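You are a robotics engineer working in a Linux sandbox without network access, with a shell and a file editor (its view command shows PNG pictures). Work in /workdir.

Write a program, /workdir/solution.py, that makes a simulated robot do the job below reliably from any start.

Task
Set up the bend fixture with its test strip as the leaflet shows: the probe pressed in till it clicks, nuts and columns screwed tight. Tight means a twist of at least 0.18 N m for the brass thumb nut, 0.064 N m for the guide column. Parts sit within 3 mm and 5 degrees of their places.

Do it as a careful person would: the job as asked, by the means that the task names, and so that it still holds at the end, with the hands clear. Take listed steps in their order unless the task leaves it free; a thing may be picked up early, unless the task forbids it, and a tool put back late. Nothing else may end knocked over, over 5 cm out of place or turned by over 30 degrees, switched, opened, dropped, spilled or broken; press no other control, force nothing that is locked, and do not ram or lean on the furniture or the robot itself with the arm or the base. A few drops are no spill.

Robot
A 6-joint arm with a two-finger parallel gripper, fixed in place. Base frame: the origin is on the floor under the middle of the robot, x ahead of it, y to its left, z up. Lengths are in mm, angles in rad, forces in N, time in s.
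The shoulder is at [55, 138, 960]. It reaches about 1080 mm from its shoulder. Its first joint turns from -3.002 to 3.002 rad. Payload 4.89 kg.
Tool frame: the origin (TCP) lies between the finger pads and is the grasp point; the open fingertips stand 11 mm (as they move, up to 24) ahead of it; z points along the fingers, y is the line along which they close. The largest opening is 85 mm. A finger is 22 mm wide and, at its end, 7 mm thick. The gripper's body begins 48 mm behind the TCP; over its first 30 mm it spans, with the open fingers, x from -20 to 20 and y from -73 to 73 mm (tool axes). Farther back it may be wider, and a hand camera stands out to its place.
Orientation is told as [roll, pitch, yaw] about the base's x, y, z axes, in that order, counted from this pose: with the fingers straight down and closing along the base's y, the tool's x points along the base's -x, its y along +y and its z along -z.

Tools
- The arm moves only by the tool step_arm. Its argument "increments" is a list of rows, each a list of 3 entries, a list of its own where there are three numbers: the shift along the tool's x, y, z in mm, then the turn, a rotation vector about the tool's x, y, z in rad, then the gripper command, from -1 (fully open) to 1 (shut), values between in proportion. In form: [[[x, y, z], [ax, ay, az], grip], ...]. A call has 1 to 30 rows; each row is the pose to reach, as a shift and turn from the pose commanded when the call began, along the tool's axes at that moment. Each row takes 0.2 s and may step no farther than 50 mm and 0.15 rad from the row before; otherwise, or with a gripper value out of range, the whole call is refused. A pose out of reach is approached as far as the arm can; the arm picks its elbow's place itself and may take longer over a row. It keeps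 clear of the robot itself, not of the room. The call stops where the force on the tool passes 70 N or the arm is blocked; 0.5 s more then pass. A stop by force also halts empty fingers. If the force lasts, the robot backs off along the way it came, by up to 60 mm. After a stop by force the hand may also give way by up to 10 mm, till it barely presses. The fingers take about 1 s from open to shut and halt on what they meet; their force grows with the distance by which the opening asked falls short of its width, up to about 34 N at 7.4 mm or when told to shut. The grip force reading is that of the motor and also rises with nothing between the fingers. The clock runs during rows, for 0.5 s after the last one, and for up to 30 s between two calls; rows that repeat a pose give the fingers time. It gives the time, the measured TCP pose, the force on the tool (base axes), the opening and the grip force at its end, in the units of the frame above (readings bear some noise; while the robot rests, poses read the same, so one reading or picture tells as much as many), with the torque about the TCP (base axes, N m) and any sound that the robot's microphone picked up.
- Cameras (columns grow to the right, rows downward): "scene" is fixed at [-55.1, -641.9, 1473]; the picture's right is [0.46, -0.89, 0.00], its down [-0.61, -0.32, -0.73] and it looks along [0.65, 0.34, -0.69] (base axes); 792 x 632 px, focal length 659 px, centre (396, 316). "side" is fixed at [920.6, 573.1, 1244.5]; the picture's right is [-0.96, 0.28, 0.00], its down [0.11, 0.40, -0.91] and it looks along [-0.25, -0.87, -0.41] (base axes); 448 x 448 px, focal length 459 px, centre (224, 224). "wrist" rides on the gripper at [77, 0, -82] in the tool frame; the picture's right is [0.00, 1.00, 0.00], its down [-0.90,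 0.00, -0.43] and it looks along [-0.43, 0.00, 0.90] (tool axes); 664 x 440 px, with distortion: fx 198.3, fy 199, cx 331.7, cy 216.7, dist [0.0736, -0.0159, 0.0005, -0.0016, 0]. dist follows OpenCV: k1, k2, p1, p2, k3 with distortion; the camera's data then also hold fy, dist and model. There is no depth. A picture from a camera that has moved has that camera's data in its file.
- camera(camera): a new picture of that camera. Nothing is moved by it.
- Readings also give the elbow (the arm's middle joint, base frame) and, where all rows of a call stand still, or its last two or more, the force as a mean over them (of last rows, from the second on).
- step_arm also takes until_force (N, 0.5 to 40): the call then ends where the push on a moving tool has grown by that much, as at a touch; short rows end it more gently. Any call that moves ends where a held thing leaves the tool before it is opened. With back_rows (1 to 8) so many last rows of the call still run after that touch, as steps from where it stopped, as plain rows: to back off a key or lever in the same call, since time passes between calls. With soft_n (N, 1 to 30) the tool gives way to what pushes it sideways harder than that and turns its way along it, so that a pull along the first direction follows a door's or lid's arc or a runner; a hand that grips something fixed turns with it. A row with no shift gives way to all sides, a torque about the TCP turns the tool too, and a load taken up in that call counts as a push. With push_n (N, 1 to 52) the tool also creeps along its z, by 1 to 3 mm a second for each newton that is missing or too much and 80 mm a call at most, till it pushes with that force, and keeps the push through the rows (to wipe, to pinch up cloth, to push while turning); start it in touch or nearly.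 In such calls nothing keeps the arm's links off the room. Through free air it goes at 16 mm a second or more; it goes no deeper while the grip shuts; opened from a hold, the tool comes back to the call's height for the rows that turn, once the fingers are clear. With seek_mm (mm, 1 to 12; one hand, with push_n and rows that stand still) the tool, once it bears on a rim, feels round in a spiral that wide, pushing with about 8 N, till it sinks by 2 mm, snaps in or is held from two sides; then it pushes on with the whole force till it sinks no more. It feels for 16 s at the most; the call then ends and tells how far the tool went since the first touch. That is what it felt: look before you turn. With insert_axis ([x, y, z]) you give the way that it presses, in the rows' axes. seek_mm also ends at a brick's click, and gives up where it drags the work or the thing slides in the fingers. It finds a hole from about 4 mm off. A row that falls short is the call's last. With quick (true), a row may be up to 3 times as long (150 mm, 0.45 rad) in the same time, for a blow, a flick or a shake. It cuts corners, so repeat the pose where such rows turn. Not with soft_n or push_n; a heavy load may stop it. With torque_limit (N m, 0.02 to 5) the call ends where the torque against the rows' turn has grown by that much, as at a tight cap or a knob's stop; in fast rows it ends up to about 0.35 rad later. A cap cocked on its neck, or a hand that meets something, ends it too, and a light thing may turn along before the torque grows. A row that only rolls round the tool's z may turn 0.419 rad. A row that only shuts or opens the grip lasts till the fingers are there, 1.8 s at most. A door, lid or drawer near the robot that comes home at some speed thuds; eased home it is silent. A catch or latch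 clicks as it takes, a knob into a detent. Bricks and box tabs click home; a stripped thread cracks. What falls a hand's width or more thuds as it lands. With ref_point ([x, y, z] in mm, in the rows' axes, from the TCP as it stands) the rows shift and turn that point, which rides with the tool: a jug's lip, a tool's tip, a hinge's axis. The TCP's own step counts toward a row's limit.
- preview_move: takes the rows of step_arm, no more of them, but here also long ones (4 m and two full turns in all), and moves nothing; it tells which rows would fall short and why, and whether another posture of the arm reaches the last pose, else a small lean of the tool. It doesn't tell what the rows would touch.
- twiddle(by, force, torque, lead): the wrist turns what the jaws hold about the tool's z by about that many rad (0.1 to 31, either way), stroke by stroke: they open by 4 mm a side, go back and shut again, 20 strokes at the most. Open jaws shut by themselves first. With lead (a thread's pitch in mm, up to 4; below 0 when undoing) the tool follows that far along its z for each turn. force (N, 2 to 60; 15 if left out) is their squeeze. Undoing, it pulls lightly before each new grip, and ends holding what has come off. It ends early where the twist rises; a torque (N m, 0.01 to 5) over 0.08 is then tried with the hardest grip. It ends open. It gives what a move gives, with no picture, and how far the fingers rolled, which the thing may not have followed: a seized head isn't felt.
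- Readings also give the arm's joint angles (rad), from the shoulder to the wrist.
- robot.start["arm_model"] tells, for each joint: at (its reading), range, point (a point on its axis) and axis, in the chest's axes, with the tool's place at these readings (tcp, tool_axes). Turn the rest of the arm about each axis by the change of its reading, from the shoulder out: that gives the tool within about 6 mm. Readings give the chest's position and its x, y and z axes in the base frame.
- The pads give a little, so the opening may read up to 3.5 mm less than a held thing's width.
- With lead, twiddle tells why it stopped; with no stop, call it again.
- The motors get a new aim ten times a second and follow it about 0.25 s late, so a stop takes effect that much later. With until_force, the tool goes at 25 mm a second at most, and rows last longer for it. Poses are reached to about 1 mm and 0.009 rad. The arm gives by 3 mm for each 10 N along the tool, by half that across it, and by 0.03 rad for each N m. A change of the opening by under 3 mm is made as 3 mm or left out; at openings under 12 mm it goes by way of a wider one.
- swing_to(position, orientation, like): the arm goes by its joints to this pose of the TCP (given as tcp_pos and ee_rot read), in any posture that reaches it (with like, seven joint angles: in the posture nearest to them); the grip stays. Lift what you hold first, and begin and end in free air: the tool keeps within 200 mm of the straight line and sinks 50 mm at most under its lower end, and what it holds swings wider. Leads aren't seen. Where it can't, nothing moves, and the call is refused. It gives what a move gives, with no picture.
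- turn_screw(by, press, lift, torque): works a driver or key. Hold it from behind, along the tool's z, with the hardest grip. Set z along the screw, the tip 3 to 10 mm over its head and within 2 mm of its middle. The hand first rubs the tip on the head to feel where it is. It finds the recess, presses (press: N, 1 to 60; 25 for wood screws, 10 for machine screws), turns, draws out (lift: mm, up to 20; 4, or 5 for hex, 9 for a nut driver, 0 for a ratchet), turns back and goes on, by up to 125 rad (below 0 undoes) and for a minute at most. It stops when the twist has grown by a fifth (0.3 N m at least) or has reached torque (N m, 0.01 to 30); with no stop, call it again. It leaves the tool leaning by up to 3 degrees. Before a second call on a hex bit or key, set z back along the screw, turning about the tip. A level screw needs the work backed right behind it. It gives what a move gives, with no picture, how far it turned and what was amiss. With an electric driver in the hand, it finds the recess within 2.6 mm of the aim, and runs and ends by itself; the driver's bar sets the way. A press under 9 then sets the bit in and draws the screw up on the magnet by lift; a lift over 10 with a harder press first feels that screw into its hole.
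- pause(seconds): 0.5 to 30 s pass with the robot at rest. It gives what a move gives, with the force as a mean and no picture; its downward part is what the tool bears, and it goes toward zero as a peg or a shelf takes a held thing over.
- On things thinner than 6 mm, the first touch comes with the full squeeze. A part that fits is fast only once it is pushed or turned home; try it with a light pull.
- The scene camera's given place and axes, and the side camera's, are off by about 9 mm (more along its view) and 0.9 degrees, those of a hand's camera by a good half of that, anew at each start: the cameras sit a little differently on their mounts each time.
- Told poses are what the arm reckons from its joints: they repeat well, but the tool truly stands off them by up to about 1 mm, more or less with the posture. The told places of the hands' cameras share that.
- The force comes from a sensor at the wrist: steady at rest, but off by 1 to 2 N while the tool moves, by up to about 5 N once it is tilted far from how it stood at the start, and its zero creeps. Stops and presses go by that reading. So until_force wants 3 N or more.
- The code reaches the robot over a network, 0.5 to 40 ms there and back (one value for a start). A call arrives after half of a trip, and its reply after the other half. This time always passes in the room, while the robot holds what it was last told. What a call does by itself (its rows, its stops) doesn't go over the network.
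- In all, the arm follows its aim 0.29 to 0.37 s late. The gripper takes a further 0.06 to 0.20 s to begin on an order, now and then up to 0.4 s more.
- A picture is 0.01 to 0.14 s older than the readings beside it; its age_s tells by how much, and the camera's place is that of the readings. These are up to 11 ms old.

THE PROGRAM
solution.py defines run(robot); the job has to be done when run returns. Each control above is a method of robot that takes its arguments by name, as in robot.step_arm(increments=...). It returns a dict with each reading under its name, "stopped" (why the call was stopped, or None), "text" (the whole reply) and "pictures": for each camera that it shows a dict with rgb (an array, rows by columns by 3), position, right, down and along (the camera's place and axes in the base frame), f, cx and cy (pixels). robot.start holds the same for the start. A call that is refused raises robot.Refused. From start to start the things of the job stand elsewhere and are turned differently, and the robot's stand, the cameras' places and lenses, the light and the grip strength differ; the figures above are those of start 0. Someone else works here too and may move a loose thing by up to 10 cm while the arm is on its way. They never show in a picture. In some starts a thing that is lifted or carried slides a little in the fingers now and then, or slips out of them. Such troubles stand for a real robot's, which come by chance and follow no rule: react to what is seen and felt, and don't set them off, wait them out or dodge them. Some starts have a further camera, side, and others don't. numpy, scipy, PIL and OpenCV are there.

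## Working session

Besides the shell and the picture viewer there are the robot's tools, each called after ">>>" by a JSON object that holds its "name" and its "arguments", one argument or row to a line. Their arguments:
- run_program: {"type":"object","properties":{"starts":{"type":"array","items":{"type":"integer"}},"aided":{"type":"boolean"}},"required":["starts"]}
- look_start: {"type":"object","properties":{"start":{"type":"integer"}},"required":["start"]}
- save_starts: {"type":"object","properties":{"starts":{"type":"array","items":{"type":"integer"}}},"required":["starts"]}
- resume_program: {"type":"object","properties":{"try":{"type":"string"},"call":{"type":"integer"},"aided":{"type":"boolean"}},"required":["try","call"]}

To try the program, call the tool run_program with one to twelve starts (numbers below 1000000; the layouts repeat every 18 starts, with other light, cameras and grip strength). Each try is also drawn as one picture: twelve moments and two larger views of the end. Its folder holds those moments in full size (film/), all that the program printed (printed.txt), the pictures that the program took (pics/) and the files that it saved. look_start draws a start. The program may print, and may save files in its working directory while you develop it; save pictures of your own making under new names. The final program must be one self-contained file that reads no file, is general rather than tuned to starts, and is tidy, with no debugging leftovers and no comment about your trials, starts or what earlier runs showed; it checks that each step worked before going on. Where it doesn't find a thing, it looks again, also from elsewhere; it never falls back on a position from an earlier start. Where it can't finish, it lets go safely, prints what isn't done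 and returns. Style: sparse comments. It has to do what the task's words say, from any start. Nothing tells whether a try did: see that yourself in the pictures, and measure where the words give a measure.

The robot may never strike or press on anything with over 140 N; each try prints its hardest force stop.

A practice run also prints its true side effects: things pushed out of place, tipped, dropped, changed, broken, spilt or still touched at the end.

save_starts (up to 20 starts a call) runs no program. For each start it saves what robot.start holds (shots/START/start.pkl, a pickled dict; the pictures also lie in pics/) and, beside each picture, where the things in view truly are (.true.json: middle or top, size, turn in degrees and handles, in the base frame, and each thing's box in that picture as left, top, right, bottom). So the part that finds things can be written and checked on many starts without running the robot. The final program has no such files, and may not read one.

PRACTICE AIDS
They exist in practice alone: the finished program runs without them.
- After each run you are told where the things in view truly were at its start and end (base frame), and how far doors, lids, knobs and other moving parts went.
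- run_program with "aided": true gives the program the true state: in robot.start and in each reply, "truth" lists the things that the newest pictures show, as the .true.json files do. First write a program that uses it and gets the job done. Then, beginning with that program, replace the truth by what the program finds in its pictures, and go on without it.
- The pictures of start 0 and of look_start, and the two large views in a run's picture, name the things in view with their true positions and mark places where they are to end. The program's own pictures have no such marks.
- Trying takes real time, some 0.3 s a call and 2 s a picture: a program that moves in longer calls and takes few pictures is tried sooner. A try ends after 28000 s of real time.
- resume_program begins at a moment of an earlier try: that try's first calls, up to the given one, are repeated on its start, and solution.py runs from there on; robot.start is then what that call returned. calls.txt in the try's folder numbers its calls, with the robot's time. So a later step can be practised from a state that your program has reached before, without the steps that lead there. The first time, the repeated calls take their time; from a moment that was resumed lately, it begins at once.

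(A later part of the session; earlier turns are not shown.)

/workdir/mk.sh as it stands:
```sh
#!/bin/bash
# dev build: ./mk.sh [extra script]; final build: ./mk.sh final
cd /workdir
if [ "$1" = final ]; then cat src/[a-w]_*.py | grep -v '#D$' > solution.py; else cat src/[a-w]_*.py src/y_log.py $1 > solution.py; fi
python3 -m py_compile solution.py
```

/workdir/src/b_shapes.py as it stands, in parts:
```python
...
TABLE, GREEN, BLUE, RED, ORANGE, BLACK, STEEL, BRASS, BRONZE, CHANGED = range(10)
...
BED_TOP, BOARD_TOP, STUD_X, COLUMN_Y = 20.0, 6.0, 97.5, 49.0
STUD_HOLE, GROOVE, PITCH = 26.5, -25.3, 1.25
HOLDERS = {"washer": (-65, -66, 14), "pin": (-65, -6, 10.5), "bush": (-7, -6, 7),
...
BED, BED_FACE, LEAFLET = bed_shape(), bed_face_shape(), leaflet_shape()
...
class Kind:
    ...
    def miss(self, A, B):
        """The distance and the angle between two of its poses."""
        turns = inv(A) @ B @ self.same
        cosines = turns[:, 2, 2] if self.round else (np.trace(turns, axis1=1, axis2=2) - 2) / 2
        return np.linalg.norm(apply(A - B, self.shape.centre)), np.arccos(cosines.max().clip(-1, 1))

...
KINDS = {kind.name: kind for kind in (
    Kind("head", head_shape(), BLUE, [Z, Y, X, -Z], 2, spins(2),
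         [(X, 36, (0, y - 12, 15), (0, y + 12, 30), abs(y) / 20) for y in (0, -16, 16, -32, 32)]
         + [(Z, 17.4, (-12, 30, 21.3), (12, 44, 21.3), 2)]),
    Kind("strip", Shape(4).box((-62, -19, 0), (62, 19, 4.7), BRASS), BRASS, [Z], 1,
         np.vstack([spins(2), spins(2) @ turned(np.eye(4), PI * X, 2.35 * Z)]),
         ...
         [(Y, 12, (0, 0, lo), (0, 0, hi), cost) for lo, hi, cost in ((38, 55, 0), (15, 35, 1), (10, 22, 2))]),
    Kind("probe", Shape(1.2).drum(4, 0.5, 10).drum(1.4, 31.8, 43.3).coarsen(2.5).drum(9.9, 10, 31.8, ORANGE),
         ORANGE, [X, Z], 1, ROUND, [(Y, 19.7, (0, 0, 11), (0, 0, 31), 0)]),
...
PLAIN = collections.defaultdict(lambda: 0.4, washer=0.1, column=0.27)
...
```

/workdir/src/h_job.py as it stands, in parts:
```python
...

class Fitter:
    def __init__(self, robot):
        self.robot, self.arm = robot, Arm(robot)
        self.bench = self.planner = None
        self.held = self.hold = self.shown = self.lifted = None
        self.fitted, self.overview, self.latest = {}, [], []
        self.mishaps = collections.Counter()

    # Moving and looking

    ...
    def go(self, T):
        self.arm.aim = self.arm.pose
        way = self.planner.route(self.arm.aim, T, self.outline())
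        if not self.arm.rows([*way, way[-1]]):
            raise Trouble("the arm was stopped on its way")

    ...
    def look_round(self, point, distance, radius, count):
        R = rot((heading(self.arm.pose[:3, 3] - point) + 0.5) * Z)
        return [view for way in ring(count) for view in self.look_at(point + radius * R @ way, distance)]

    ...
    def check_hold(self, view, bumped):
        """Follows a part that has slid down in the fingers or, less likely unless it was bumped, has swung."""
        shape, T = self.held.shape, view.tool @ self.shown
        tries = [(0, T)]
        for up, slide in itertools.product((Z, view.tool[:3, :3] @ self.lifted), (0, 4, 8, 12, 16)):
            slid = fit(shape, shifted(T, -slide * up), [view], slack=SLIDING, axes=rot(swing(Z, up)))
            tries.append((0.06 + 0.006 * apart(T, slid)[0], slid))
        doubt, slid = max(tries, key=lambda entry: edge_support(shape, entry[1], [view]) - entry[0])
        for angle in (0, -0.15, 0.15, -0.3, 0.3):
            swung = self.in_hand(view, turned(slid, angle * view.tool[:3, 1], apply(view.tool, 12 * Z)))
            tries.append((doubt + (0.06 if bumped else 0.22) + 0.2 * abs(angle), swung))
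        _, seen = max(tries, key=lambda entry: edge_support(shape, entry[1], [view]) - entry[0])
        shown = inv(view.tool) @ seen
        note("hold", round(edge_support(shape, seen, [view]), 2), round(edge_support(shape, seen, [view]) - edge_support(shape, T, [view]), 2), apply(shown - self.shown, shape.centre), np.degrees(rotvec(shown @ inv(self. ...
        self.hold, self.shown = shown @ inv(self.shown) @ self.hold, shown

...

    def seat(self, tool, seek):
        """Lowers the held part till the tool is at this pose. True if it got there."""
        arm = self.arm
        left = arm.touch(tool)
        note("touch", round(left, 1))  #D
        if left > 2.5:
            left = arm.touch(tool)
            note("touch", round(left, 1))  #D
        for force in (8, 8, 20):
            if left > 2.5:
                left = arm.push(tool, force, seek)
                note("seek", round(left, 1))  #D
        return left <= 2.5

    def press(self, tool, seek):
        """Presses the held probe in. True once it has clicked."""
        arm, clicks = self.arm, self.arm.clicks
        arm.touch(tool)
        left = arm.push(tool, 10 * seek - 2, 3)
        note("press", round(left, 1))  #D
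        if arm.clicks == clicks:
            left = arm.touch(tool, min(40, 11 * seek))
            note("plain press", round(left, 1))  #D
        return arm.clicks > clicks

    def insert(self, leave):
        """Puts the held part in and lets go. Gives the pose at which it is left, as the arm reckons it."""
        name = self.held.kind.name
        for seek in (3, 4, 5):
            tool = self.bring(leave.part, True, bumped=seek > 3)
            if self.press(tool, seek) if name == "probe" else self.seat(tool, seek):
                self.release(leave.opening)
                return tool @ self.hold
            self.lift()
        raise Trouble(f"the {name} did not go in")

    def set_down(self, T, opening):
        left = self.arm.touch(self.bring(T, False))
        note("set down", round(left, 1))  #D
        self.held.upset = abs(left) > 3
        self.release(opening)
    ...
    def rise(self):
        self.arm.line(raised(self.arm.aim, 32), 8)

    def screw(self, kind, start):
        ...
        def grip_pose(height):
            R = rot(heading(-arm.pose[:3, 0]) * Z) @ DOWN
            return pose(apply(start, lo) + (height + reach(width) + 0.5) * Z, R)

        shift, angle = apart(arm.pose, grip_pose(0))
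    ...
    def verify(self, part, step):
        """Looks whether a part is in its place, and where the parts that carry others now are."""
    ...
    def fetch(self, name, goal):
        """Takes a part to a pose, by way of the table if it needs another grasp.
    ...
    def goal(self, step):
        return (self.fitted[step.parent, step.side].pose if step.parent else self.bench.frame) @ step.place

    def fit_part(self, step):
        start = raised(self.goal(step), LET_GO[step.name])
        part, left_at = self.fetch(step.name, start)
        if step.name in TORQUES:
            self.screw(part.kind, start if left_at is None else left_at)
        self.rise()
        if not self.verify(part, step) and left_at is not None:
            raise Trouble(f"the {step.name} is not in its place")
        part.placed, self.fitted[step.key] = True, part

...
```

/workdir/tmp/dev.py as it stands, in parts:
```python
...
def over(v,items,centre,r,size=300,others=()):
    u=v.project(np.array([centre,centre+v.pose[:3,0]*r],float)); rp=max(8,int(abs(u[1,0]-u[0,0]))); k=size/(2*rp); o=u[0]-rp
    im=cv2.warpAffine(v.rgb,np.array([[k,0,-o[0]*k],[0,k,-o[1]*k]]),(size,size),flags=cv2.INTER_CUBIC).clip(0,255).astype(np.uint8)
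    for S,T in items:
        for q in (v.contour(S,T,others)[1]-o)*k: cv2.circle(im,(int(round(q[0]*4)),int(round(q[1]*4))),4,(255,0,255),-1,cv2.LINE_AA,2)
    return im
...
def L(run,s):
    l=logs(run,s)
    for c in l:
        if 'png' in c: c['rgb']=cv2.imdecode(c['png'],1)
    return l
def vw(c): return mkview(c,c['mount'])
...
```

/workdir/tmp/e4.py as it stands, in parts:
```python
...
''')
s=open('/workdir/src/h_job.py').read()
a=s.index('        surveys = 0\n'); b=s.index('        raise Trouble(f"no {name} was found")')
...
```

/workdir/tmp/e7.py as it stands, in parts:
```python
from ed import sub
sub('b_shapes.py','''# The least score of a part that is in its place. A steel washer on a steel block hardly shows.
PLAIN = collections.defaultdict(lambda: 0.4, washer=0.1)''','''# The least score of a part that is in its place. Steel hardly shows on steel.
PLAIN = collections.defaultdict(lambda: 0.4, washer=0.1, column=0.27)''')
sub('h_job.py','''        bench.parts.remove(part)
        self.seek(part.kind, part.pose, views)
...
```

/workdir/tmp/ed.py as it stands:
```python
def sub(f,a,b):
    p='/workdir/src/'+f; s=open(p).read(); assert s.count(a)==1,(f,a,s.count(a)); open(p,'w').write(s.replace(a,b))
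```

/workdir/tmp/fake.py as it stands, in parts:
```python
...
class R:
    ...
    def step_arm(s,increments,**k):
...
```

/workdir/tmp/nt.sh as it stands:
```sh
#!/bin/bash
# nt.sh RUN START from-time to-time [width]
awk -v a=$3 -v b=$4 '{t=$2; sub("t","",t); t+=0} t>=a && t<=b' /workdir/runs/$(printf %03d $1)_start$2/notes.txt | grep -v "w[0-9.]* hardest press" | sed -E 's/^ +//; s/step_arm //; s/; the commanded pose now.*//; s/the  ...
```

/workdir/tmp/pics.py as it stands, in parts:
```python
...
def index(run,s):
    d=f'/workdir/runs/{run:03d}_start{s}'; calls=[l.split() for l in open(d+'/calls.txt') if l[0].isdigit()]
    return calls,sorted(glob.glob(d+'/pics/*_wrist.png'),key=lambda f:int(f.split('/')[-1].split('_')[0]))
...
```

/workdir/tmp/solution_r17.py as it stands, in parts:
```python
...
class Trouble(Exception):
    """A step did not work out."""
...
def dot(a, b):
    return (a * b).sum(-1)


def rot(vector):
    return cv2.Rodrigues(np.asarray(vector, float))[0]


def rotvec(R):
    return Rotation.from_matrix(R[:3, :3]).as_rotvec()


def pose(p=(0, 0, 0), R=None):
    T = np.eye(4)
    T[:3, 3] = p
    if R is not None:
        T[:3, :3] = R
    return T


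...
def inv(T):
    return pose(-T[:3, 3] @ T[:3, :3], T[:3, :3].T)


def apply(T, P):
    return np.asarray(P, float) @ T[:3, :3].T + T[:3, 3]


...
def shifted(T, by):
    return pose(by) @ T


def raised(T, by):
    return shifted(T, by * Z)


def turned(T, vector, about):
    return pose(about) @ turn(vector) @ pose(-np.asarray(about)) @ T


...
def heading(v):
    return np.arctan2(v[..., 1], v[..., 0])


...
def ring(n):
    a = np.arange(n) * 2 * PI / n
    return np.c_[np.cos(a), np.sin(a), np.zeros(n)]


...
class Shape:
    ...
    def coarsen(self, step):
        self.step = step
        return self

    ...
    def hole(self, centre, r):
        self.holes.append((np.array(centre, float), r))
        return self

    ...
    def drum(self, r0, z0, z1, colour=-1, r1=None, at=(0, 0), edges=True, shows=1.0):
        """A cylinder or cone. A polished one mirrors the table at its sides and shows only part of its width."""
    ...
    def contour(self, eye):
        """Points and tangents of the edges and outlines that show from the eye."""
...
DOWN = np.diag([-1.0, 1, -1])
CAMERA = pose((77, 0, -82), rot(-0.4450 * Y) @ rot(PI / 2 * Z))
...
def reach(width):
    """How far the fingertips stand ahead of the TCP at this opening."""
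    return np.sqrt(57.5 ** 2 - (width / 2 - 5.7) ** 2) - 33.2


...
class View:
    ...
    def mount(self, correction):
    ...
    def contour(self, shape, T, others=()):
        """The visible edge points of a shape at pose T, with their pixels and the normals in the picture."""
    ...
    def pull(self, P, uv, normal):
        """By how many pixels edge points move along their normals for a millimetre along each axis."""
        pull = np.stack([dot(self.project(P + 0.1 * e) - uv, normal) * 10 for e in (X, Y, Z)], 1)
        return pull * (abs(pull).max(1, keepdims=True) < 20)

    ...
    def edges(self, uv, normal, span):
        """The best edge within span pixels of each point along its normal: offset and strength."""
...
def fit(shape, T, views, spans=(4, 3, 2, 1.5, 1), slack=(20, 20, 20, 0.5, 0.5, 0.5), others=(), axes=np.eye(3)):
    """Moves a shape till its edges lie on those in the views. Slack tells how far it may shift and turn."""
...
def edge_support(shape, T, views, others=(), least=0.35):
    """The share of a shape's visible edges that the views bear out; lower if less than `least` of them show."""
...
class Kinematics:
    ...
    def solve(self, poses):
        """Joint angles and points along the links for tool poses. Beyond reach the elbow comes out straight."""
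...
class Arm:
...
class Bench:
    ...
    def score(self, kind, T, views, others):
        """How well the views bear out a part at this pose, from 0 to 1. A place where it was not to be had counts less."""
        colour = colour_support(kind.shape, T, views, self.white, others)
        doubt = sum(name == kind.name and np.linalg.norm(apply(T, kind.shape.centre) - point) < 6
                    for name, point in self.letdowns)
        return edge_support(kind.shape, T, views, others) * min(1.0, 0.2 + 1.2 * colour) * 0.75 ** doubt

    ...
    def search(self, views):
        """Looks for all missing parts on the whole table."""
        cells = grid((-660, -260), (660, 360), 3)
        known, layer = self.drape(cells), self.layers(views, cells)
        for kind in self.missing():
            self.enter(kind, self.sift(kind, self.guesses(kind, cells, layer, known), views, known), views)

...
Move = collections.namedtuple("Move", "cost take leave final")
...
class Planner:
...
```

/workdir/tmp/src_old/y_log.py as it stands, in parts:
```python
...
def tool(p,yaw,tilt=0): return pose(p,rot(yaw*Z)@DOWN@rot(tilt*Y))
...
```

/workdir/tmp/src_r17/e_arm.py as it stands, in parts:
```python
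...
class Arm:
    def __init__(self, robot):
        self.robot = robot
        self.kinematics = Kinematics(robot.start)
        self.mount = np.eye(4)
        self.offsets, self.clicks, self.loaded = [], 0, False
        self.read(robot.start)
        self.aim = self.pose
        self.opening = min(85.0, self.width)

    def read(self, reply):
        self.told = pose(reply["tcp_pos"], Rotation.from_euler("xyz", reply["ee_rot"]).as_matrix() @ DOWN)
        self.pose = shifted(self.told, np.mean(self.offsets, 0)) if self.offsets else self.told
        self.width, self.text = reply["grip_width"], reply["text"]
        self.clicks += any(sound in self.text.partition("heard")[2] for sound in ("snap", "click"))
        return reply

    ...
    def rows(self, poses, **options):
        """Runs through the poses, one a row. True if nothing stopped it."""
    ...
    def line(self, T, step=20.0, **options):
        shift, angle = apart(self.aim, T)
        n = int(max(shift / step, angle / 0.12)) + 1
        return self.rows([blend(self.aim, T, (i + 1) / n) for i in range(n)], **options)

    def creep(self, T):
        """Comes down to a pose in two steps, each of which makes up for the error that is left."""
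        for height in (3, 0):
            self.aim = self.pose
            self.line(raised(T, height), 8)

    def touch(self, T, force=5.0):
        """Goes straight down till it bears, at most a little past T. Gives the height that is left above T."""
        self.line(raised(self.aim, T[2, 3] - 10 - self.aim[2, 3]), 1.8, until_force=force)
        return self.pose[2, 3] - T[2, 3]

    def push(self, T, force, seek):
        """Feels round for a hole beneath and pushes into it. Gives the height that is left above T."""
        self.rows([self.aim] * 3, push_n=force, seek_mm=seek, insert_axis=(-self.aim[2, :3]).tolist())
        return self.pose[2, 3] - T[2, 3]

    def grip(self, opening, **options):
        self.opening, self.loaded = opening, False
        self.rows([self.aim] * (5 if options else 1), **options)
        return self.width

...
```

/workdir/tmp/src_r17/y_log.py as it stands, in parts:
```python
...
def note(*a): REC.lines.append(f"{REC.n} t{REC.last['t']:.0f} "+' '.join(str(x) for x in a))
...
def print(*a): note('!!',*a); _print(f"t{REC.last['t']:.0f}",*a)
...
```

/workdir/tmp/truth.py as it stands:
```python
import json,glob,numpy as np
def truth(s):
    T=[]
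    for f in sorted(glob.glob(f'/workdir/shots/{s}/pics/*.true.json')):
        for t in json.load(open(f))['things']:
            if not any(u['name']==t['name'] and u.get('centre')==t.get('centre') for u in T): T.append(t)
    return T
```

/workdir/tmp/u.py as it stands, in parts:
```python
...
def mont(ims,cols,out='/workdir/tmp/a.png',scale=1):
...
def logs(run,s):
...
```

View /workdir/tmp/a.png

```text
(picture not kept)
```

```bash
cd /workdir/tmp; cat > n3.py <<'E'
from dev import *
l=L(18,87); K=KINDS['column']; ims=[]
for n in (549,777):
    i=[j for j,c in enumerate(l) if c['n']<=n][-1]; H=l[i]['hold']
    print(n,l[i-1]['tag'],'tcp in part',inv(H)[:3,3],'tip in tool',H[:3,3])
    for c in l[i-1:i+1]:
        v=vw(c); T=v.tool@H
        F=fit(K.shape,T,[v],(6,4,3,2,1.5,1),(2,.3,2,.003,.1,.003),axes=v.tool[:3,:3])
        print('  ',(inv(T)@F)[:3,3],np.degrees(rotvec(inv(T)@F)),edge_support(K.shape,T,[v]),edge_support(K.shape,F,[v]))
        ims.append(over(v,[(K.shape,T)],apply(T,(0,0,15)),45,300))
mont(ims,4)
E
python3 n3.py
```

```text
549 grip column tcp in part [ 18.64  -0.01 103.12] tip in tool [-69.97   0.78  78.01]
   [-0.41 -0.07 -0.35] [-0.02  0.04 -0.  ] 0.6204866137420164 0.6903286244117631
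   [-0.38 -0.01  0.21] [-0.    0.22 -0.  ] 0.46733979915733737 0.4813711104642954
777 grip column tcp in part [-19.87   0.   103.53] tip in tool [69.87 -0.25 78.94]
   [-0.89  0.01  0.41] [-0.    1.54  0.  ] 0.49625914010288313 0.5166763293439031
   [ 0.45 -0.02  0.2 ] [-0.03 -0.14 -0.  ] 0.5877499954361844 0.6237531431888613
```

View /workdir/tmp/a.png

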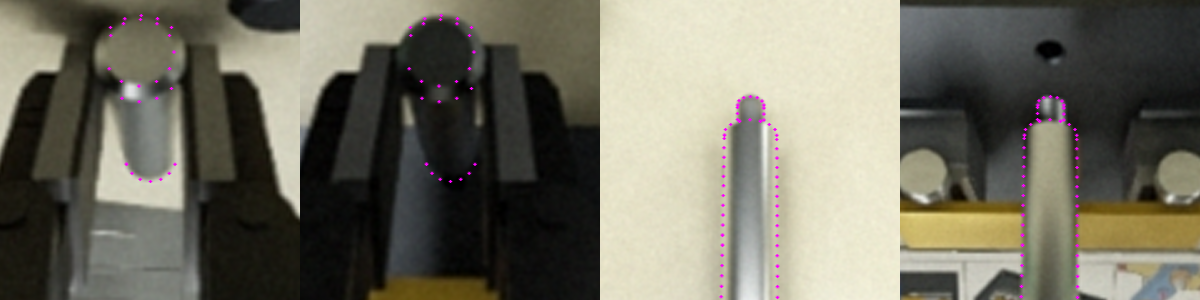

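```bash
cd /workdir; grep -h "readings are from after" runs/01[4568]_start*/notes.txt | sed -E 's/ M\[[^]]*\]//; s/^ +//' | cut -c1-260; grep -h "verify strip" runs/018_*/notes.txt | cut -d' ' -f4- | tr '\n' ';'; echo; grep -h "inspect\|survey\|move\|!!" runs/018_start85/notes.txt | cut -d' ' -f2- | sed 's/inspect/i/; s/mm//; s/deg//' | head -60 | tr '\n' ';'; echo; python3 - <<'E'
import glob,re,collections,numpy as np
v=collections.defaultdict(list); i=collections.defaultdict(list)
for f in glob.glob('runs/018_start*/notes.txt'):
    prev=None
    for l in open(f):
        m=re.search(r'verify (\w+) (\S+)',l)
        if m: v[m[1]].append(float(m[2]))
        m=re.search(r'inspect (?:more )?(\w+) (\S+) (\S+)',l)
        if m: prev=m
        if ' move ' in l and prev: i[prev[1]].append((float(prev[3]),float(prev[2])))
for k in v: print(k,'verify',sorted(v[k])[:3],'lead',sorted(i[k])[:3],'minscore',min(b for a,b in i[k]))
E
```

```text
#85 t147.9 step_arm {'push_n': 30, 'seek_mm': 3} p[666.0, -332.9, 782.7] F[3.8, 0.73, 8.43] w19.5 the tool went since the first touch: [0.5, -1.6, -8.0] | heard: snap | stopped in row 3: the force on the tool passed its limit at 70 N (the readings are from aft
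#156 t245.3 step_arm {'until_force': 5.0} p[588.1, -174.3, 801.8] F[-1.3, 0.3, 5.7] w7.1 stopped in row 14: the force on the tool passed its limit at 199 N (the readings are from after the stop)
strip 0.84 [-0.19  0.56 -0.71] 1.1;strip 0.74 [-0.79 -0.47 -0.51] 1.3;strip 0.72 [-0.29 -0.07 -0.43] 0.5;strip 0.8 [-0.34 -0.   -0.66] 0.9;strip 0.67 [-0.71 -0.72 -0.35] 1.2;strip 0.82 [ 0.75  0.55 -0.69] 1.2;strip 0.77 [ 0.55  2.94 -0.17] 1.3;strip 0.74 [-0.72  0.76 -0.42] 0.8;strip 0.79 [ 0.27 -0.44 -1.31] 0.8;strip 0.8 [-0.65 -0.03 -0.76] 0.3;strip 0.69 [-0.33 -0.14 -0.28] 0.8;strip 0.86 [-0.58  0.25 -1.22] 0.4;strip 0.85 [-0.05 -0.45 -0.87] 1.1;strip 0.87 [-0.57  0.15 -0.76] 1.0;
t63 survey 15 missing [];t105 i probe 0.43 0.08 3.0 11.2;t111 i more probe 0.43 0.1 2.7 15.1;t111 move 10.0 False 27 22 34;t138 i probe 0.51 0.09 0.3 0.7;t143 i more probe 0.49 0.12 0.6 2.8;t143 move 4.5 True 38 52 34;t185 i block 0.51 0.24 1.3 0.1;t185 move 0.8 True 5 0 54;t228 i block 0.45 0.19 3.6 4.5;t228 move 2.2 True 6 0 44;t275 i washer 0.55 1 1.1 0.1;t275 move 0.0 True 0 0 33;t277 !! Trying again: the washer is no longer where it was.;t283 i washer 0.51 1 0.3 0.1;t316 i washer 0.47 0.47 0.8 6.1;t316 move 0.3 True 13 0 33;t359 i washer 0.08 0.08 0.8 5.9;t389 i washer 0.25 0.25 3.6 0.1;t458 survey 15 missing ['bush'];t481 i washer 0.55 1 2.2 0.0;t481 move 0.0 True 0 0 33;t519 i nut 0.44 0.07 4.1 90.0;t523 i more nut 0.53 0.16 4.3 90.0;t523 move 0.0 True 0 0 41;t721 i nut 0.39 0.11 4.0 90.0;t726 i more nut 0.35 0.08 5.1 90.0;t726 move 0.0 True 0 0 41;t926 i roller 0.44 0.44 3.3 6.2;t926 move 6.8 False 45 45 26;t952 i roller 0.41 0.41 0.5 0.7;t952 move 0.1 True 0 0 68;t986 i roller 0.36 0.36 2.5 6.0;t986 move 0.1 True 1 0 68;t1024 i pin 0.36 0.07 1.8 0.0;t1028 i more pin 0.3 0.13 3.4 0.0;t1028 move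 0.1 True 0 0 26;t1098 i pin 0.56 1 2.5 0.1;t1098 move 0.1 True 0 0 26;t1131 i strip 0.45 1 3.2 1.6;t1131 move 2.1 True 22 22 52;t1170 i column 0.36 1 1.9 0.2;t1170 move 0.1 True 0 0 30;t1317 i column 0.54 1 3.8 0.5;t1317 move 1.0 True 15 15 30;t1479 i head 0.49 0.47 0.4 0.2;t1479 move 0.8 True 0 0 50;t1549 survey 15 missing [];t1558 i bush 0.49 1 3.4 0.1;t1558 move 0.2 True 0 0 44;t1605 i bush 0.47 1 0.8 0.1;t1605 move 0.2 True 0 0 44;t1645 i pad 0.5 0.13 3.6 90.0;t1645 move 0.2 True 0 0 40;t1676 !! The bend fixture is set up.;
probe verify [0.56, 0.58, 0.62] lead [(0.09, 0.59), (0.1, 0.43), (0.12, 0.49)] minscore 0.43
block verify [0.56, 0.6, 0.61] lead [(0.08, 0.38), (0.18, 0.53), (0.19, 0.45)] minscore 0.38
washer verify [0.23, 0.28, 0.3] lead [(0.47, 0.47), (1.0, 0.55), (1.0, 0.55)] minscore 0.47
nut verify [0.51, 0.55, 0.57] lead [(0.08, 0.35), (0.16, 0.43), (0.16, 0.5)] minscore 0.35
roller verify [0.49, 0.5, 0.53] lead [(0.36, 0.36), (0.39, 0.39), (0.4, 0.4)] minscore 0.36
pin verify [0.55, 0.59, 0.61] lead [(0.13, 0.3), (1.0, 0.56), (1.0, 0.69)] minscore 0.3
strip verify [0.67, 0.69, 0.72] lead [(0.71, 0.71), (1.0, 0.45), (1.0, 0.57)] minscore 0.45
column verify [0.48, 0.51, 0.57] lead [(0.04, 0.33), (0.09, 0.54), (0.12, 0.41)] minscore 0.33
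head verify [0.59, 0.61, 0.65] lead [(0.28, 0.59), (0.29, 0.53), (0.44, 0.61)] minscore 0.49
bush verify [0.49, 0.62, 0.67] lead [(1.0, 0.47), (1.0, 0.49), (1.0, 0.6)] minscore 0.47
pad verify [0.55, 0.6, 0.61] lead [(0.13, 0.5), (0.17, 0.61), (0.22, 0.64)] minscore 0.5
```

```bash
cd /workdir; for s in 77 79 84 85 86 87 88 89 90 91 94 95; do echo -n "$s "; grep -h mount runs/018_start$s/notes.txt | cut -d' ' -f4- | cut -c1-80; done; grep -h "verify\|drift" runs/018_start85/notes.txt | cut -d' ' -f3- | head -16 | tr -s ' ' | tr '\n' ';'; cd tmp; cat > n4.py <<'E'
from dev import *
l=logs(18,85)
for c in l[:8]: c['rgb']=cv2.imdecode(c['png'],1)
vs=[vw(c) for c in l[:8]]; m=l[9]['mount']; bed=l[9]['bench']['frame']
for v in vs: v.mount(m)
print([round(edge_support(BED_FACE,bed,[v]),2) for v in vs])
mont([over(v,[(BED_FACE,bed)],apply(bed,(0,0,20)),140,380) for v in vs],4)
E
python3 n4.py
```

```text
77 [ 3.84  2.41 -0.91] [ 0.59  0.37 -0.43] [ 730.6  -315.18  741.11] 0.862707252083
79 [  2.69   0.43 -14.21] [-0.08 -0.15 -0.14] [ 624.79 -208.79  740.43] 0.801334707
84 [-0.61 -1.22  3.31] [-0.25 -0.27  0.32] [ 591.35 -244.38  740.35] 0.785358969874
85 [-5.46  1.44  8.6 ] [ 0.28  0.97 -1.16] [ 767.94 -279.6   740.15] 0.772186600034
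86 [ 3.83  1.28 -0.95] [0.22 0.2  0.34] [ 661.17 -242.5   740.81] 0.863479573713600
87 [ 3.79 -1.54 -3.95] [ 0.51 -0.26 -0.24] [ 659.15 -314.76  740.81] 0.864140415581
88 [-0.57 -1.69 -8.33] [ 0.54 -0.11 -0.67] [ 625.18 -280.07  740.67] 0.878443709201
89 [ 0.43 -5.08 -4.86] [ 0.4  -0.1  -0.32] [ 556.04 -277.29  741.26] 0.881922348196
90 [  3.56  -3.12 -10.09] [-0.24  0.22  0.18] [ 659.71 -315.08  741.13] 0.807998295
91 [-4.78 -1.98 -4.92] [ 0.11 -0.19 -0.44] [ 660.91 -316.91  741.42] 0.871681956657
94 [1.03 0.98 3.95] [-0.23  0.28 -0.09] [ 767.91 -280.32  740.37] 0.842323841776811
95 [ 3.1  -2.73 -1.45] [ 0.35 -0.01 -0.01] [ 730.39 -314.8   740.8 ] 0.884810842871
drift [1.72 0.08 0.34];verify probe 0.67 [-0.15 0.16 -0.65] 0.4;drift [-0.56 0.93 -0.26];verify block 0.56 [-0.29 -0.39 0.05] 0.5;drift [ 0.8 -0.39 0.33];verify block 0.66 [ 0.1 0.27 -0.17] 0.4;drift [-1.16 2.09 0.04];verify washer 0.39 [-0.54 -0.52 0.38] 0.1;drift [ 1.16 -0.54 1.05];verify washer 0.36 [ 0.53 -0.53 -0.12] 0.0;drift [-1.63 2.07 -0.68];verify nut 0.6 [-0.31 -0.17 0.72] 0.7;drift [ 0.52 -0.26 0.98];verify nut 0.63 [ 0.41 -0.12 0.18] 0.3;drift [-0.87 1.22 0.05];verify roller 0.54 [ 0.19 -0.37 -0.15] 1.9;[np.float64(0.78), np.float64(0.7), np.float64(0.87), np.float64(0.91), np.float64(0.83), np.float64(0.63), np.float64(0.64), np.float64(0.82)]
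```

View /workdir/tmp/a.png

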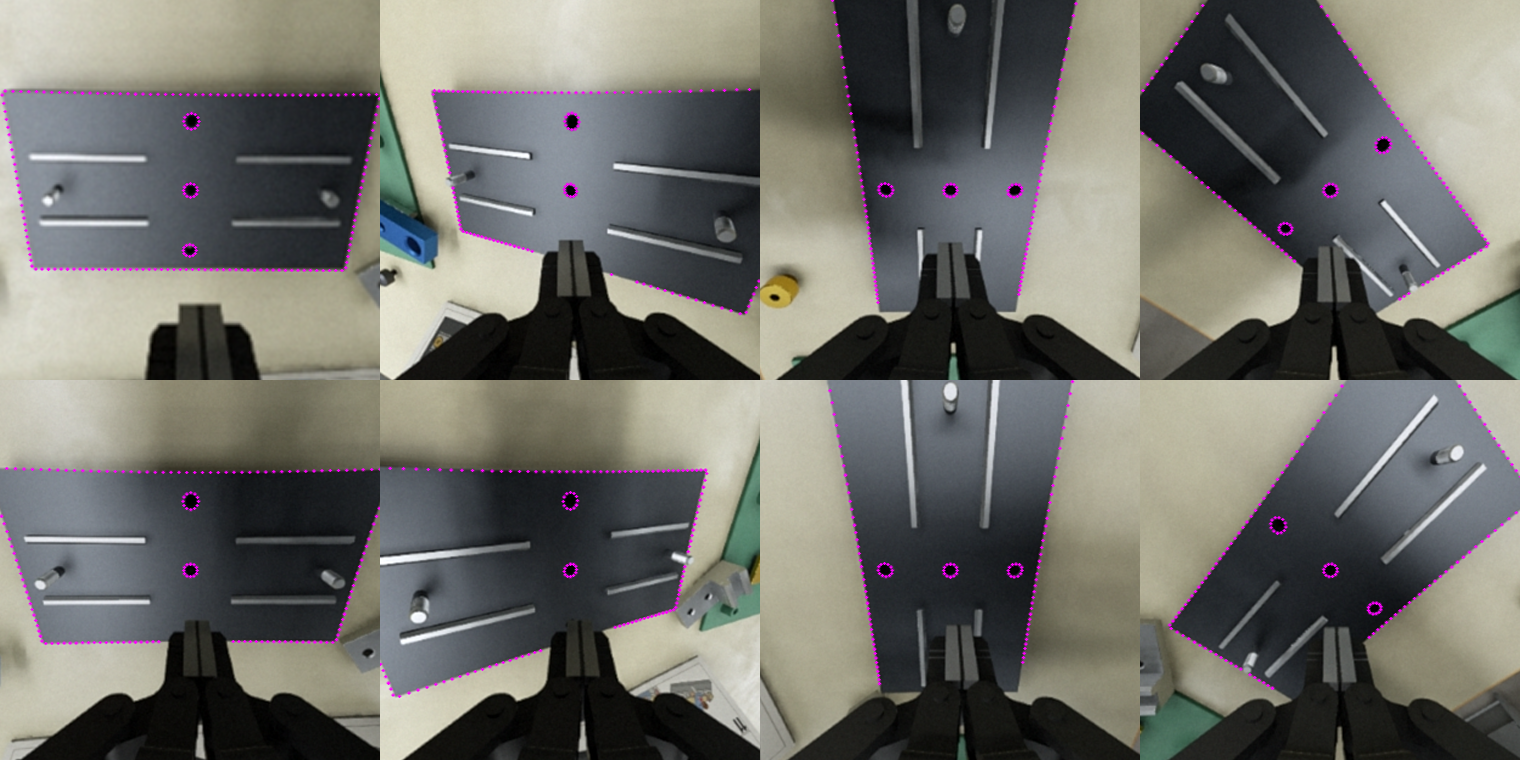

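```bash
cd /workdir/tmp; cat > n5.py <<'E'
from dev import *
def calib(views,bed,mount,spans,free):
    firm=np.diag(1/np.square([8,8,12,.02,.02,.02,50,50,50,free[0],free[0],1,free[1],free[2],free[2]])); f0=views[0].f.copy(); c0=views[0].c.copy(); k=0; dc=np.zeros(2)
    for span in spans:
        J,g,W=[],[],[]
        for v in views:
            v.f=f0*(1+k); v.c=c0+dc; v.mount(mount); world,uv,n=v.contour(BED_FACE,bed); pull,R=v.pull(world,uv,n),v.pose[:3,:3]
            J.append(np.c_[-pull@R,-np.cross(world-v.eye,pull)@R,pull,np.cross(world-bed[:3,3],pull),dot(uv-v.c,n),n]); o,s=v.edges(uv,n,span); g.append(o); W.append(s)
        J,g,W=np.vstack(J),np.concatenate(g),np.concatenate(W); moved=np.r_[mount[:3,3],rotvec(mount),np.zeros(6),k,dc]; step=np.zeros(15)
        for sc in(1,.6,.4,.3):
            w=W/(1+((g-J@step)/(sc*span))**2); step=np.linalg.solve((J.T*w)@J+firm,(J.T*w)@g-firm@moved)
        mount=mount@pose(step[:3],rot(step[3:6])); bed=shifted(turned(bed,step[9:12],bed[:3,3]),step[6:9]); k+=step[12]; dc+=step[13:]
    for v in views: v.mount(mount)
    r=edge_support(BED_FACE,bed,views)
    for v in views: v.f,v.c=f0,c0
    print('  ',mount[:3,3],np.degrees(rotvec(mount)),'z',bed[2,3].round(1),'tilt',np.degrees(bed[:2,2]),'f%',round(100*k,2),dc,round(r,3))
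for s in map(int,sys.argv[1:]):
    l=logs(18,s)
    for c in l[:8]: c['rgb']=cv2.imdecode(c['png'],1)
    vs=[vw(c) for c in l[:8]]; m=l[9]['mount']; bed=l[9]['bench']['frame']; print(s,vs[0].f,vs[0].c,vs[0].dist.round(3).tolist(),l[0].get('age_s'))
    for free in((1e-7,1e-7,1e-7),(.02,1e-7,1e-7),(.02,.02,5)): calib(vs,bed,m,(3,2,1.5,1,1,1),free)
E
python3 n5.py 85 84 79 95
```

```text
85 [198.3 199. ] [331.2 216.2] [0.074, -0.016, 0.0, -0.002, 0.0] 0.097
   [-5.42  1.37  8.72] [ 0.28  0.96 -1.14] z 740.0 tilt [0. 0.] f% 0.0 [-0. -0.] 0.773
   [-5.48  1.45  8.3 ] [ 0.25  1.   -1.29] z 740.5 tilt [0.07 0.19] f% 0.0 [-0. -0.] 0.782
   [-5.46  1.26  7.81] [ 0.21  0.72 -0.82] z 740.3 tilt [0.11 0.18] f% 0.35 [-0.91  0.01] 0.788
84 [198.3 199. ] [331.2 216.2] [0.074, -0.016, 0.0, -0.002, 0.0] 0.05
   [-0.56 -1.09  3.32] [-0.23 -0.28  0.28] z 740.4 tilt [ 0. -0.] f% -0.0 [ 0. -0.] 0.783
   [-0.52 -1.13  3.32] [-0.24 -0.29  0.23] z 740.4 tilt [0.02 0.05] f% -0.0 [ 0. -0.] 0.784
   [-0.54 -1.15  3.29] [-0.22 -0.26  0.2 ] z 740.4 tilt [0.02 0.05] f% -0.0 [ 0.07 -0.14] 0.784
79 [198.3 199. ] [331.2 216.2] [0.074, -0.016, 0.0, -0.002, 0.0] 0.031
   [  2.69   0.43 -14.21] [-0.08 -0.15 -0.14] z 740.4 tilt [ 0. -0.] f% 0.0 [-0. -0.] 0.801
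   [  2.76   0.56 -14.21] [-0.04 -0.17 -0.16] z 740.5 tilt [ 0.21 -0.09] f% 0.0 [ 0. -0.] 0.807
   [  2.78   0.45 -14.43] [-0.04 -0.18 -0.14] z 740.4 tilt [ 0.2  -0.08] f% 0.19 [-0.01 -0.12] 0.809
95 [198.3 199. ] [331.2 216.2] [0.074, -0.016, 0.0, -0.002, 0.0] 0.036
   [ 3.1  -2.73 -1.45] [ 0.35 -0.01 -0.01] z 740.8 tilt [-0. -0.] f% 0.0 [-0.  0.] 0.885
   [ 3.08 -2.71 -1.44] [ 0.35 -0.01  0.  ] z 740.8 tilt [-0.01 -0.03] f% 0.0 [-0.  0.] 0.885
   [ 3.07 -2.86 -1.77] [ 0.27 -0.08  0.09] z 740.5 tilt [-0.02 -0.03] f% 0.33 [-0.28  0.26] 0.888
```

```bash
cd /workdir/tmp; cat > n6.py <<'E'
from dev import *
for s in map(int,sys.argv[1:]):
    l=logs(18,s); bed=l[9]['bench']['frame']; out=[]
    for i in (10,11,12,18,19):
        c=l[i]; c['rgb']=cv2.imdecode(c['png'],1); v=vw(c); S=fit(BED_FACE,bed,[v],(5,3,2,1.5,1,1),(9,9,.01,1e-5,1e-5,.02)); out.append((inv(bed)@S)[:2,3])
    off=np.array([(pose(c['position'],np.array([c['right'],c['down'],c['along']]).T)@inv(CAMERA))[:3,3]-c['read']['tcp_pos'] for c in l[9:23]])@bed[:3,:3]
    print(s,'age',np.percentile([c['age_s'] for c in l],(0,50,100)),'row1',np.mean(out[:3],0),'row2',np.mean(out[3:],0),'off x',off[:6,0].mean().round(2),off[7:,0].mean().round(2))
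E
python3 n6.py 77 79 84 85 86 87 88 89 90 91 94 95
```

```text
77 age [0.02 0.04 0.06] row1 [-0.17  0.27] row2 [-0.01  0.47] off x 1.91 1.73
79 age [0.02 0.03 0.05] row1 [ 0.21 -0.17] row2 [ 0.48 -0.48] off x 2.3 2.25
84 age [0.02 0.04 0.05] row1 [ 0.16 -0.05] row2 [ 0.34 -0.23] off x -0.68 -0.62
85 age [0.08 0.1  0.11] row1 [-2.04 -0.64] row2 [ 2.37 -0.89] off x 0.06 0.04
86 age [0.02 0.03 0.05] row1 [0.38 0.04] row2 [-0.4  -0.15] off x -0.68 -0.76
87 age [0.01 0.03 0.05] row1 [ 0.2  -0.27] row2 [-0.23 -0.32] off x 1.43 1.4
88 age [0.08 0.1  0.12] row1 [-0.01 -0.22] row2 [-0.13 -0.33] off x 1.18 1.19
89 age [0.02 0.04 0.05] row1 [ 0.1  -0.09] row2 [ 0.04 -0.24] off x -1.45 -1.64
90 age [0.01 0.03 0.05] row1 [0.25 0.3 ] row2 [0.52 0.02] off x 1.78 1.8
91 age [0.01 0.03 0.05] row1 [0.15 0.25] row2 [-0.23 -0.09] off x 1.28 1.24
94 age [0.02 0.04 0.05] row1 [-0.39  0.26] row2 [0.43 0.3 ] off x 0.71 0.57
95 age [0.02 0.03 0.05] row1 [0.21 0.11] row2 [-0.68  0.02] off x 1.48 1.44
```

```bash
cd /workdir/tmp; cat > e8.py <<'E'
from ed import sub
sub('h_job.py','''        if not self.arm.rows([*way, way[-1]]):''','''        if not self.arm.rows([*way] + [way[-1]] * SETTLING_ROWS):''')
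sub('h_job.py','''class Fitter:
''','''SETTLING_ROWS = 3


class Fitter:
''')
sub('e_arm.py','''self.offsets, self.clicks, self.loaded = [], 0, False''','''self.offsets, self.clicked, self.loaded = [], False, False''')
sub('e_arm.py','''self.clicks += any(''','''self.clicked |= any(''')
sub('e_arm.py','''        """Feels round for a hole beneath and pushes into it. Gives the height that is left above T."""
        self.rows([self.aim] * 3, push_n=force, seek_mm=seek, insert_axis=(-self.aim[2, :3]).tolist())
        return self.pose[2, 3] - T[2, 3]
''','''        """Feels round for a hole and pushes into it. Gives the height left above T, and whether it felt a hole."""
        self.rows([self.aim] * 3, push_n=force, seek_mm=seek, insert_axis=(-self.aim[2, :3]).tolist())
        return self.pose[2, 3] - T[2, 3], "sank" in self.text

    def upright(self, point):
        """The pose at this point with the fingers straight down and their present heading."""
        return pose(point, rot(heading(-self.pose[:3, 0]) * Z) @ DOWN)
''')
sub('h_job.py','''(Z, view.tool[:3, :3] @ self.lifted), (0, 4, 8, 12, 16)):''','''(Z, view.tool[:3, :3] @ self.lifted), range(-8 * bumped, 17, 4)):''')
s=open('/workdir/src/h_job.py').read()
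a=s.index('    def seat(self'); b=s.index('    def insert(self')
s=s[:a]+'''    def seat(self, tool, seek):
        """Lowers the held part till the tool is at this pose. True if it got there."""
        arm = self.arm
        left = arm.touch(tool)
        note("touch", round(left, 1))  #D
        if left > 2.5:
            left = arm.touch(tool)
            note("touch", round(left, 1))  #D
        # A column would swing in the fingers if its far end were dragged about.
        promising = self.held.kind.name != "column"
        for force in (8, 8, 20):
            if left > 2.5 and promising:
                left, promising = arm.push(tool, force, seek)
                note("seek", round(left, 1))  #D
        return left <= 2.5 or self.tap_round(tool, left)

    def tap_round(self, tool, rim):
        """Tries the places around a pose one by one. True once the held part goes in at one of them."""
        arm = self.arm
        for offset in np.vstack([1.7 * ring(6), np.zeros(3), 3.2 * ring(12)]):
            arm.line(raised(arm.aim, 7), 4)
            arm.creep(shifted(tool, offset + max(rim + 3, 10) * Z))
            left = arm.touch(tool)
            if left > rim + 1:
                left = arm.touch(tool)
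            note("tap", offset[:2], round(left, 1))  #D
            rim = max(rim, left)
            if left <= np.clip(rim - 3.5, 2.5, 5):
                return True
        return False

    def press(self, tool):
        """Presses the held probe in. True if it has clicked, or is in its hole but too stiff for the grip."""
        top = self.arm.touch(tool)
        left, in_hole = self.arm.push(tool, 28, 3)
        note("press", round(top, 1), round(left, 1))  #D
        return self.arm.clicked or (in_hole and top - left > 6)

    def press_home(self, part, home):
        """Presses the standing probe in by its shoulder, with a fingertip on each side of its plunger."""
        arm, others = self.arm, self.bench.others(part)
        part.pose = raised(home, 5)
        views = self.look_round(part.middle, 150, 45, 2)
        part.pose = fit(part.shape, part.pose, views, (6, 4, 3, 2, 1.5, 1), (2, 2, 4, 0.05, 0.05, 0.05), others)
        note("standing", round(self.bench.score(part.kind, part.pose, views, others), 2), (part.pose - home)[:3, 3], miss(part, home))  #D
        if self.bench.score(part.kind, part.pose, views, others) < PLAIN["probe"]:
            raise Trouble("the probe does not stand in its hole")
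        arm.opening = 8
        tool = arm.upright(apply(part.pose, SHOULDER * Z) + reach(arm.opening) * Z)
        self.go(raised(tool, 35))
        arm.creep(raised(tool, 16))
        on_shoulder = abs(arm.touch(tool)) < 5
        note("shoulder", (arm.pose - tool)[:3, 3])  #D
        for force in (30, 40, 50):
            if on_shoulder and not arm.clicked:
                arm.rows([arm.aim] * 8, push_n=force)
        self.rise()
        if not arm.clicked:
            raise Trouble("the probe did not click")

'''+s[b:]
open('/workdir/src/h_job.py','w').write(s)
sub('h_job.py','self.press(tool, seek) if','self.press(tool) if')
sub('h_job.py','''            R = rot(heading(-arm.pose[:3, 0]) * Z) @ DOWN
            return pose(apply(start, lo) + (height + reach(width) + 0.5) * Z, R)
''','''            return arm.upright(apply(start, lo) + (height + reach(width) + 0.5) * Z)
''')
sub('h_job.py','''        part, left_at = self.fetch(step.name, start)
''','''        self.arm.clicked = False
        part, left_at = self.fetch(step.name, start)
''')
sub('h_job.py','''        if not self.verify(part, step) and left_at''','''        if step.name == "probe" and not self.arm.clicked:
            self.press_home(part, self.goal(step))
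        if not self.verify(part, step) and left_at''')
sub('b_shapes.py','STUD_HOLE, GROOVE, PITCH = 26.5, -25.3, 1.25','STUD_HOLE, GROOVE, PITCH, SHOULDER = 26.5, -25.3, 1.25, 31.8')
sub('b_shapes.py','.drum(1.4, 31.8, 43.3).coarsen(2.5).drum(9.9, 10, 31.8, ORANGE),','.drum(1.4, SHOULDER, 43.3).coarsen(2.5).drum(9.9, 10, SHOULDER, ORANGE),')
E
python3 e8.py; cat inj.py; awk 'NF!=4' ../runs/017_start79/calls.txt | head; cd ..; tmp/nt.sh 18 87 1891 2010 120 | grep -v "drift\|width\|^#" | head -14; tmp/nt.sh 18 85 276 400 120 | grep -v "drift\|^#" | head -24
```

```text
# practice drops: the hand is opened once for some parts at a random moment
RNG=np.random.default_rng()
_pick=Fitter.pick; _rows=Arm.rows; DROP=dict(left=None,done=set())
P_DROP=0.55
def pick(s,part,take,views):
    DROP['left']=None; _pick(s,part,take,views)
    k=s.left()[0].key
    if k not in DROP['done']:
        DROP['done'].add(k)
        if RNG.random()<P_DROP: DROP['left']=RNG.choice([0,0,0,0,1,3]); DROP['name']=k[0]
def rows(s,poses,**o):
    if s.loaded and DROP['left'] is not None:
        if DROP['left']==0:
            DROP['left']=None; poses=list(poses); k=int(RNG.random()**0.6*len(poses)) if 'until_force' not in o else RNG.integers(0,4)
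            g=lambda w:float(np.clip(1-w/42.5,-1,1)); steps=[inv(s.aim)@T for T in (poses+poses[-1:]*3)[:k+3]]
            s.read(s.robot.step_arm(increments=[[T[:3,3].tolist(),rotvec(T).tolist(),g(s.opening+(15 if i>=k else 0))] for i,T in enumerate(steps)]))
            s.aim=s.aim@steps[-1]; s.loaded=False; _rows(s,[s.aim]); note('DROP',DROP['name'],k,len(poses),apply(inv(REC.F.bench.frame),s.pose[:3,3]).round())
            raise Trouble('drop '+DROP['name'])
        DROP['left']-=1
    return _rows(s,poses,**o)
Fitter.pick=pick; Arm.rows=rows
_fp=Fitter.fit_part; _sv=Fitter.survey
def fp(s,step):
    try: return _fp(s,step)
    except Trouble as t:
        if s.mishaps[step.key]>=4 or 'was found' in str(t):
            print('SKIP',step.name,t)
            if s.held: s.recover()
            p=Thing(KINDS[step.name].shape,s.goal(step),KINDS[step.name]); p.placed=True; s.fitted[step.key]=p; COVERS.pop(step.name,0)
            if step.name in('block','roller','strip','head'): s.mishaps[step.key]=9; raise
        else: raise
Fitter.fit_part=fp
_pr=print
def print(*a): note('!!',*a) if str(a[0]).startswith('Trying') else _pr(*a)
867 t1891 == STEP strip 0
871 t1895 inspect strip 0.29 0.29 0.4mm 0.2deg
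889 t1933 inspect strip 0.71 0.71 0.1mm 0.0deg
889 t1933 move 2.9 True 30 30 52
891 t1938 hover 0.71 0.73 0.2mm 0.5deg
900 t1954 hold 0.79 0.0 [0. 0. 0.] 0.0
903 t1960 touch 0.3
909 t1969 verify strip 0.74 [-0.72 0.76 -0.42] 0.8
913 t1973 == STEP head 0
917 t1979 inspect head 0.61 0.44 0.2mm 0.3deg
917 t1979 move 0.8 True 0 0 50
919 t1987 hover 0.61 0.57 0.2mm 0.4deg
927 t1997 hold 0.61 0.0 [ 0. -0. 0.] -0.0
930 t2006 touch 0.3
172 t277 hover 0.55 0.23 0.1mm 0.1deg
172 t277 !! Trying again: the washer is no longer where it was.
172 t277 == STEP washer 1
177 t283 inspect washer 0.51 1 0.3mm 0.1deg
195 t316 inspect washer 0.47 0.47 0.8mm 6.1deg
195 t316 move 0.3 True 13 0 33
197 t318 hover 0.47 0.25 0.1mm 1.0deg
202 t323 width 19.2 off [0.58 0.82 0.08]
205 t329 hold 0.66 0.0 [ 0. 0. -0.] 0.0
208 t333 touch 9.7
209 t334 touch 9.2
210 t339 seek 5.4
211 t344 seek -2.9
217 t350 verify washer 0.39 [-0.54 -0.52 0.38] 0.1
221 t354 == STEP washer -1
225 t359 inspect washer 0.08 0.08 0.8mm 5.9deg
241 t389 inspect washer 0.25 0.25 3.6mm 0.1deg
```

```bash
cd /workdir; cat > tmp/inj2.py <<'E'

# practice faults: weak probe press, off-centre insertions, forced drags, hand opened on purpose
RNG=np.random.default_rng()
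_pick=Fitter.pick; _rows=Arm.rows; _bring=Fitter.bring; _push=Arm.push; _move=Planner.move; _room=Fitter.make_room
F=dict(left=None,done=set(),off=set(),nopush=False,drag=set(RNG.choice(['probe','block','roller','pad','nut','head'],2,replace=False)),stuck=False)
def pick(s,part,take,views):
    F['left']=None; _pick(s,part,take,views); k=s.left()[0].key
    if k not in F['done']:
        F['done'].add(k)
        if RNG.random()<0.22: F['left']=RNG.choice([0,0,0,1,3]); F['name']=k[0]
def rows(s,poses,**o):
    if s.loaded and F['left'] is not None:
        if F['left']==0:
            F['left']=None; poses=list(poses); k=min(26,int(RNG.random()**0.6*len(poses)) if 'until_force' not in o else RNG.integers(0,4))
            g=lambda w:float(np.clip(1-w/42.5,-1,1)); steps=[inv(s.aim)@T for T in (poses+poses[-1:]*4)[:k+4]]
            s.read(s.robot.step_arm(increments=[[T[:3,3].tolist(),rotvec(T).tolist(),g(s.opening+(20 if i>=k else 0))] for i,T in enumerate(steps)]))
            s.aim=s.pose; s.loaded=False; s.opening+=20; _rows(s,[s.aim]); note('DROP',F['name'],k,len(poses),apply(inv(REC.F.bench.frame),s.pose[:3,3]).round())
            raise Trouble('drop '+F['name'])
        F['left']-=1
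    return _rows(s,poses,**o)
def bring(s,target,on_bed,bumped=False):
    k=s.left()[0].key; F['nopush']=False
    if on_bed and k not in F['off'] and k[0] not in('probe','strip','roller') and (k[0]=='column' or RNG.random()<0.3):
        d=RNG.uniform(1.8,3)*ring(24)[RNG.integers(24)]; target=shifted(target,d); F['nopush']=True; note('OFFSET',k[0],d)
    F['off'].add(k); return _bring(s,target,on_bed,bumped)
def push(s,T,force,seek): return (s.pose[2,3]-T[2,3],False) if F['nopush'] else _push(s,T,force,seek)
def press(s,tool):
    top=s.arm.touch(tool); left,h=s.arm.push(tool,13,3); note('weak',top,left,h); return h or s.arm.clicked
def move(s,part,goal,without=()):
    if part.kind.name in F['drag'] and not part.in_holder: F['drag'].discard(part.kind.name); F['stuck']=True
    return Move(np.inf,None,None,False) if F['stuck'] else _move(s,part,goal,without)
def room(s,part,goal):
    try: return _room(s,part,goal)
    finally: F['stuck']=False
Fitter.pick=pick; Arm.rows=rows; Fitter.bring=bring; Arm.push=push; Fitter.press=press; Planner.move=move; Fitter.make_room=room
_fp=Fitter.fit_part
def fp(s,step):
    if REC.last['t']>3300: s.mishaps[step.key]=9; raise Trouble('practice over')
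    return _fp(s,step)
Fitter.fit_part=fp
_pr=print
def print(*a): note('!!',*a) if str(a[0]).startswith('Trying') else _pr(*a)
E
./mk.sh tmp/inj2.py
```

```text
(no output)
```

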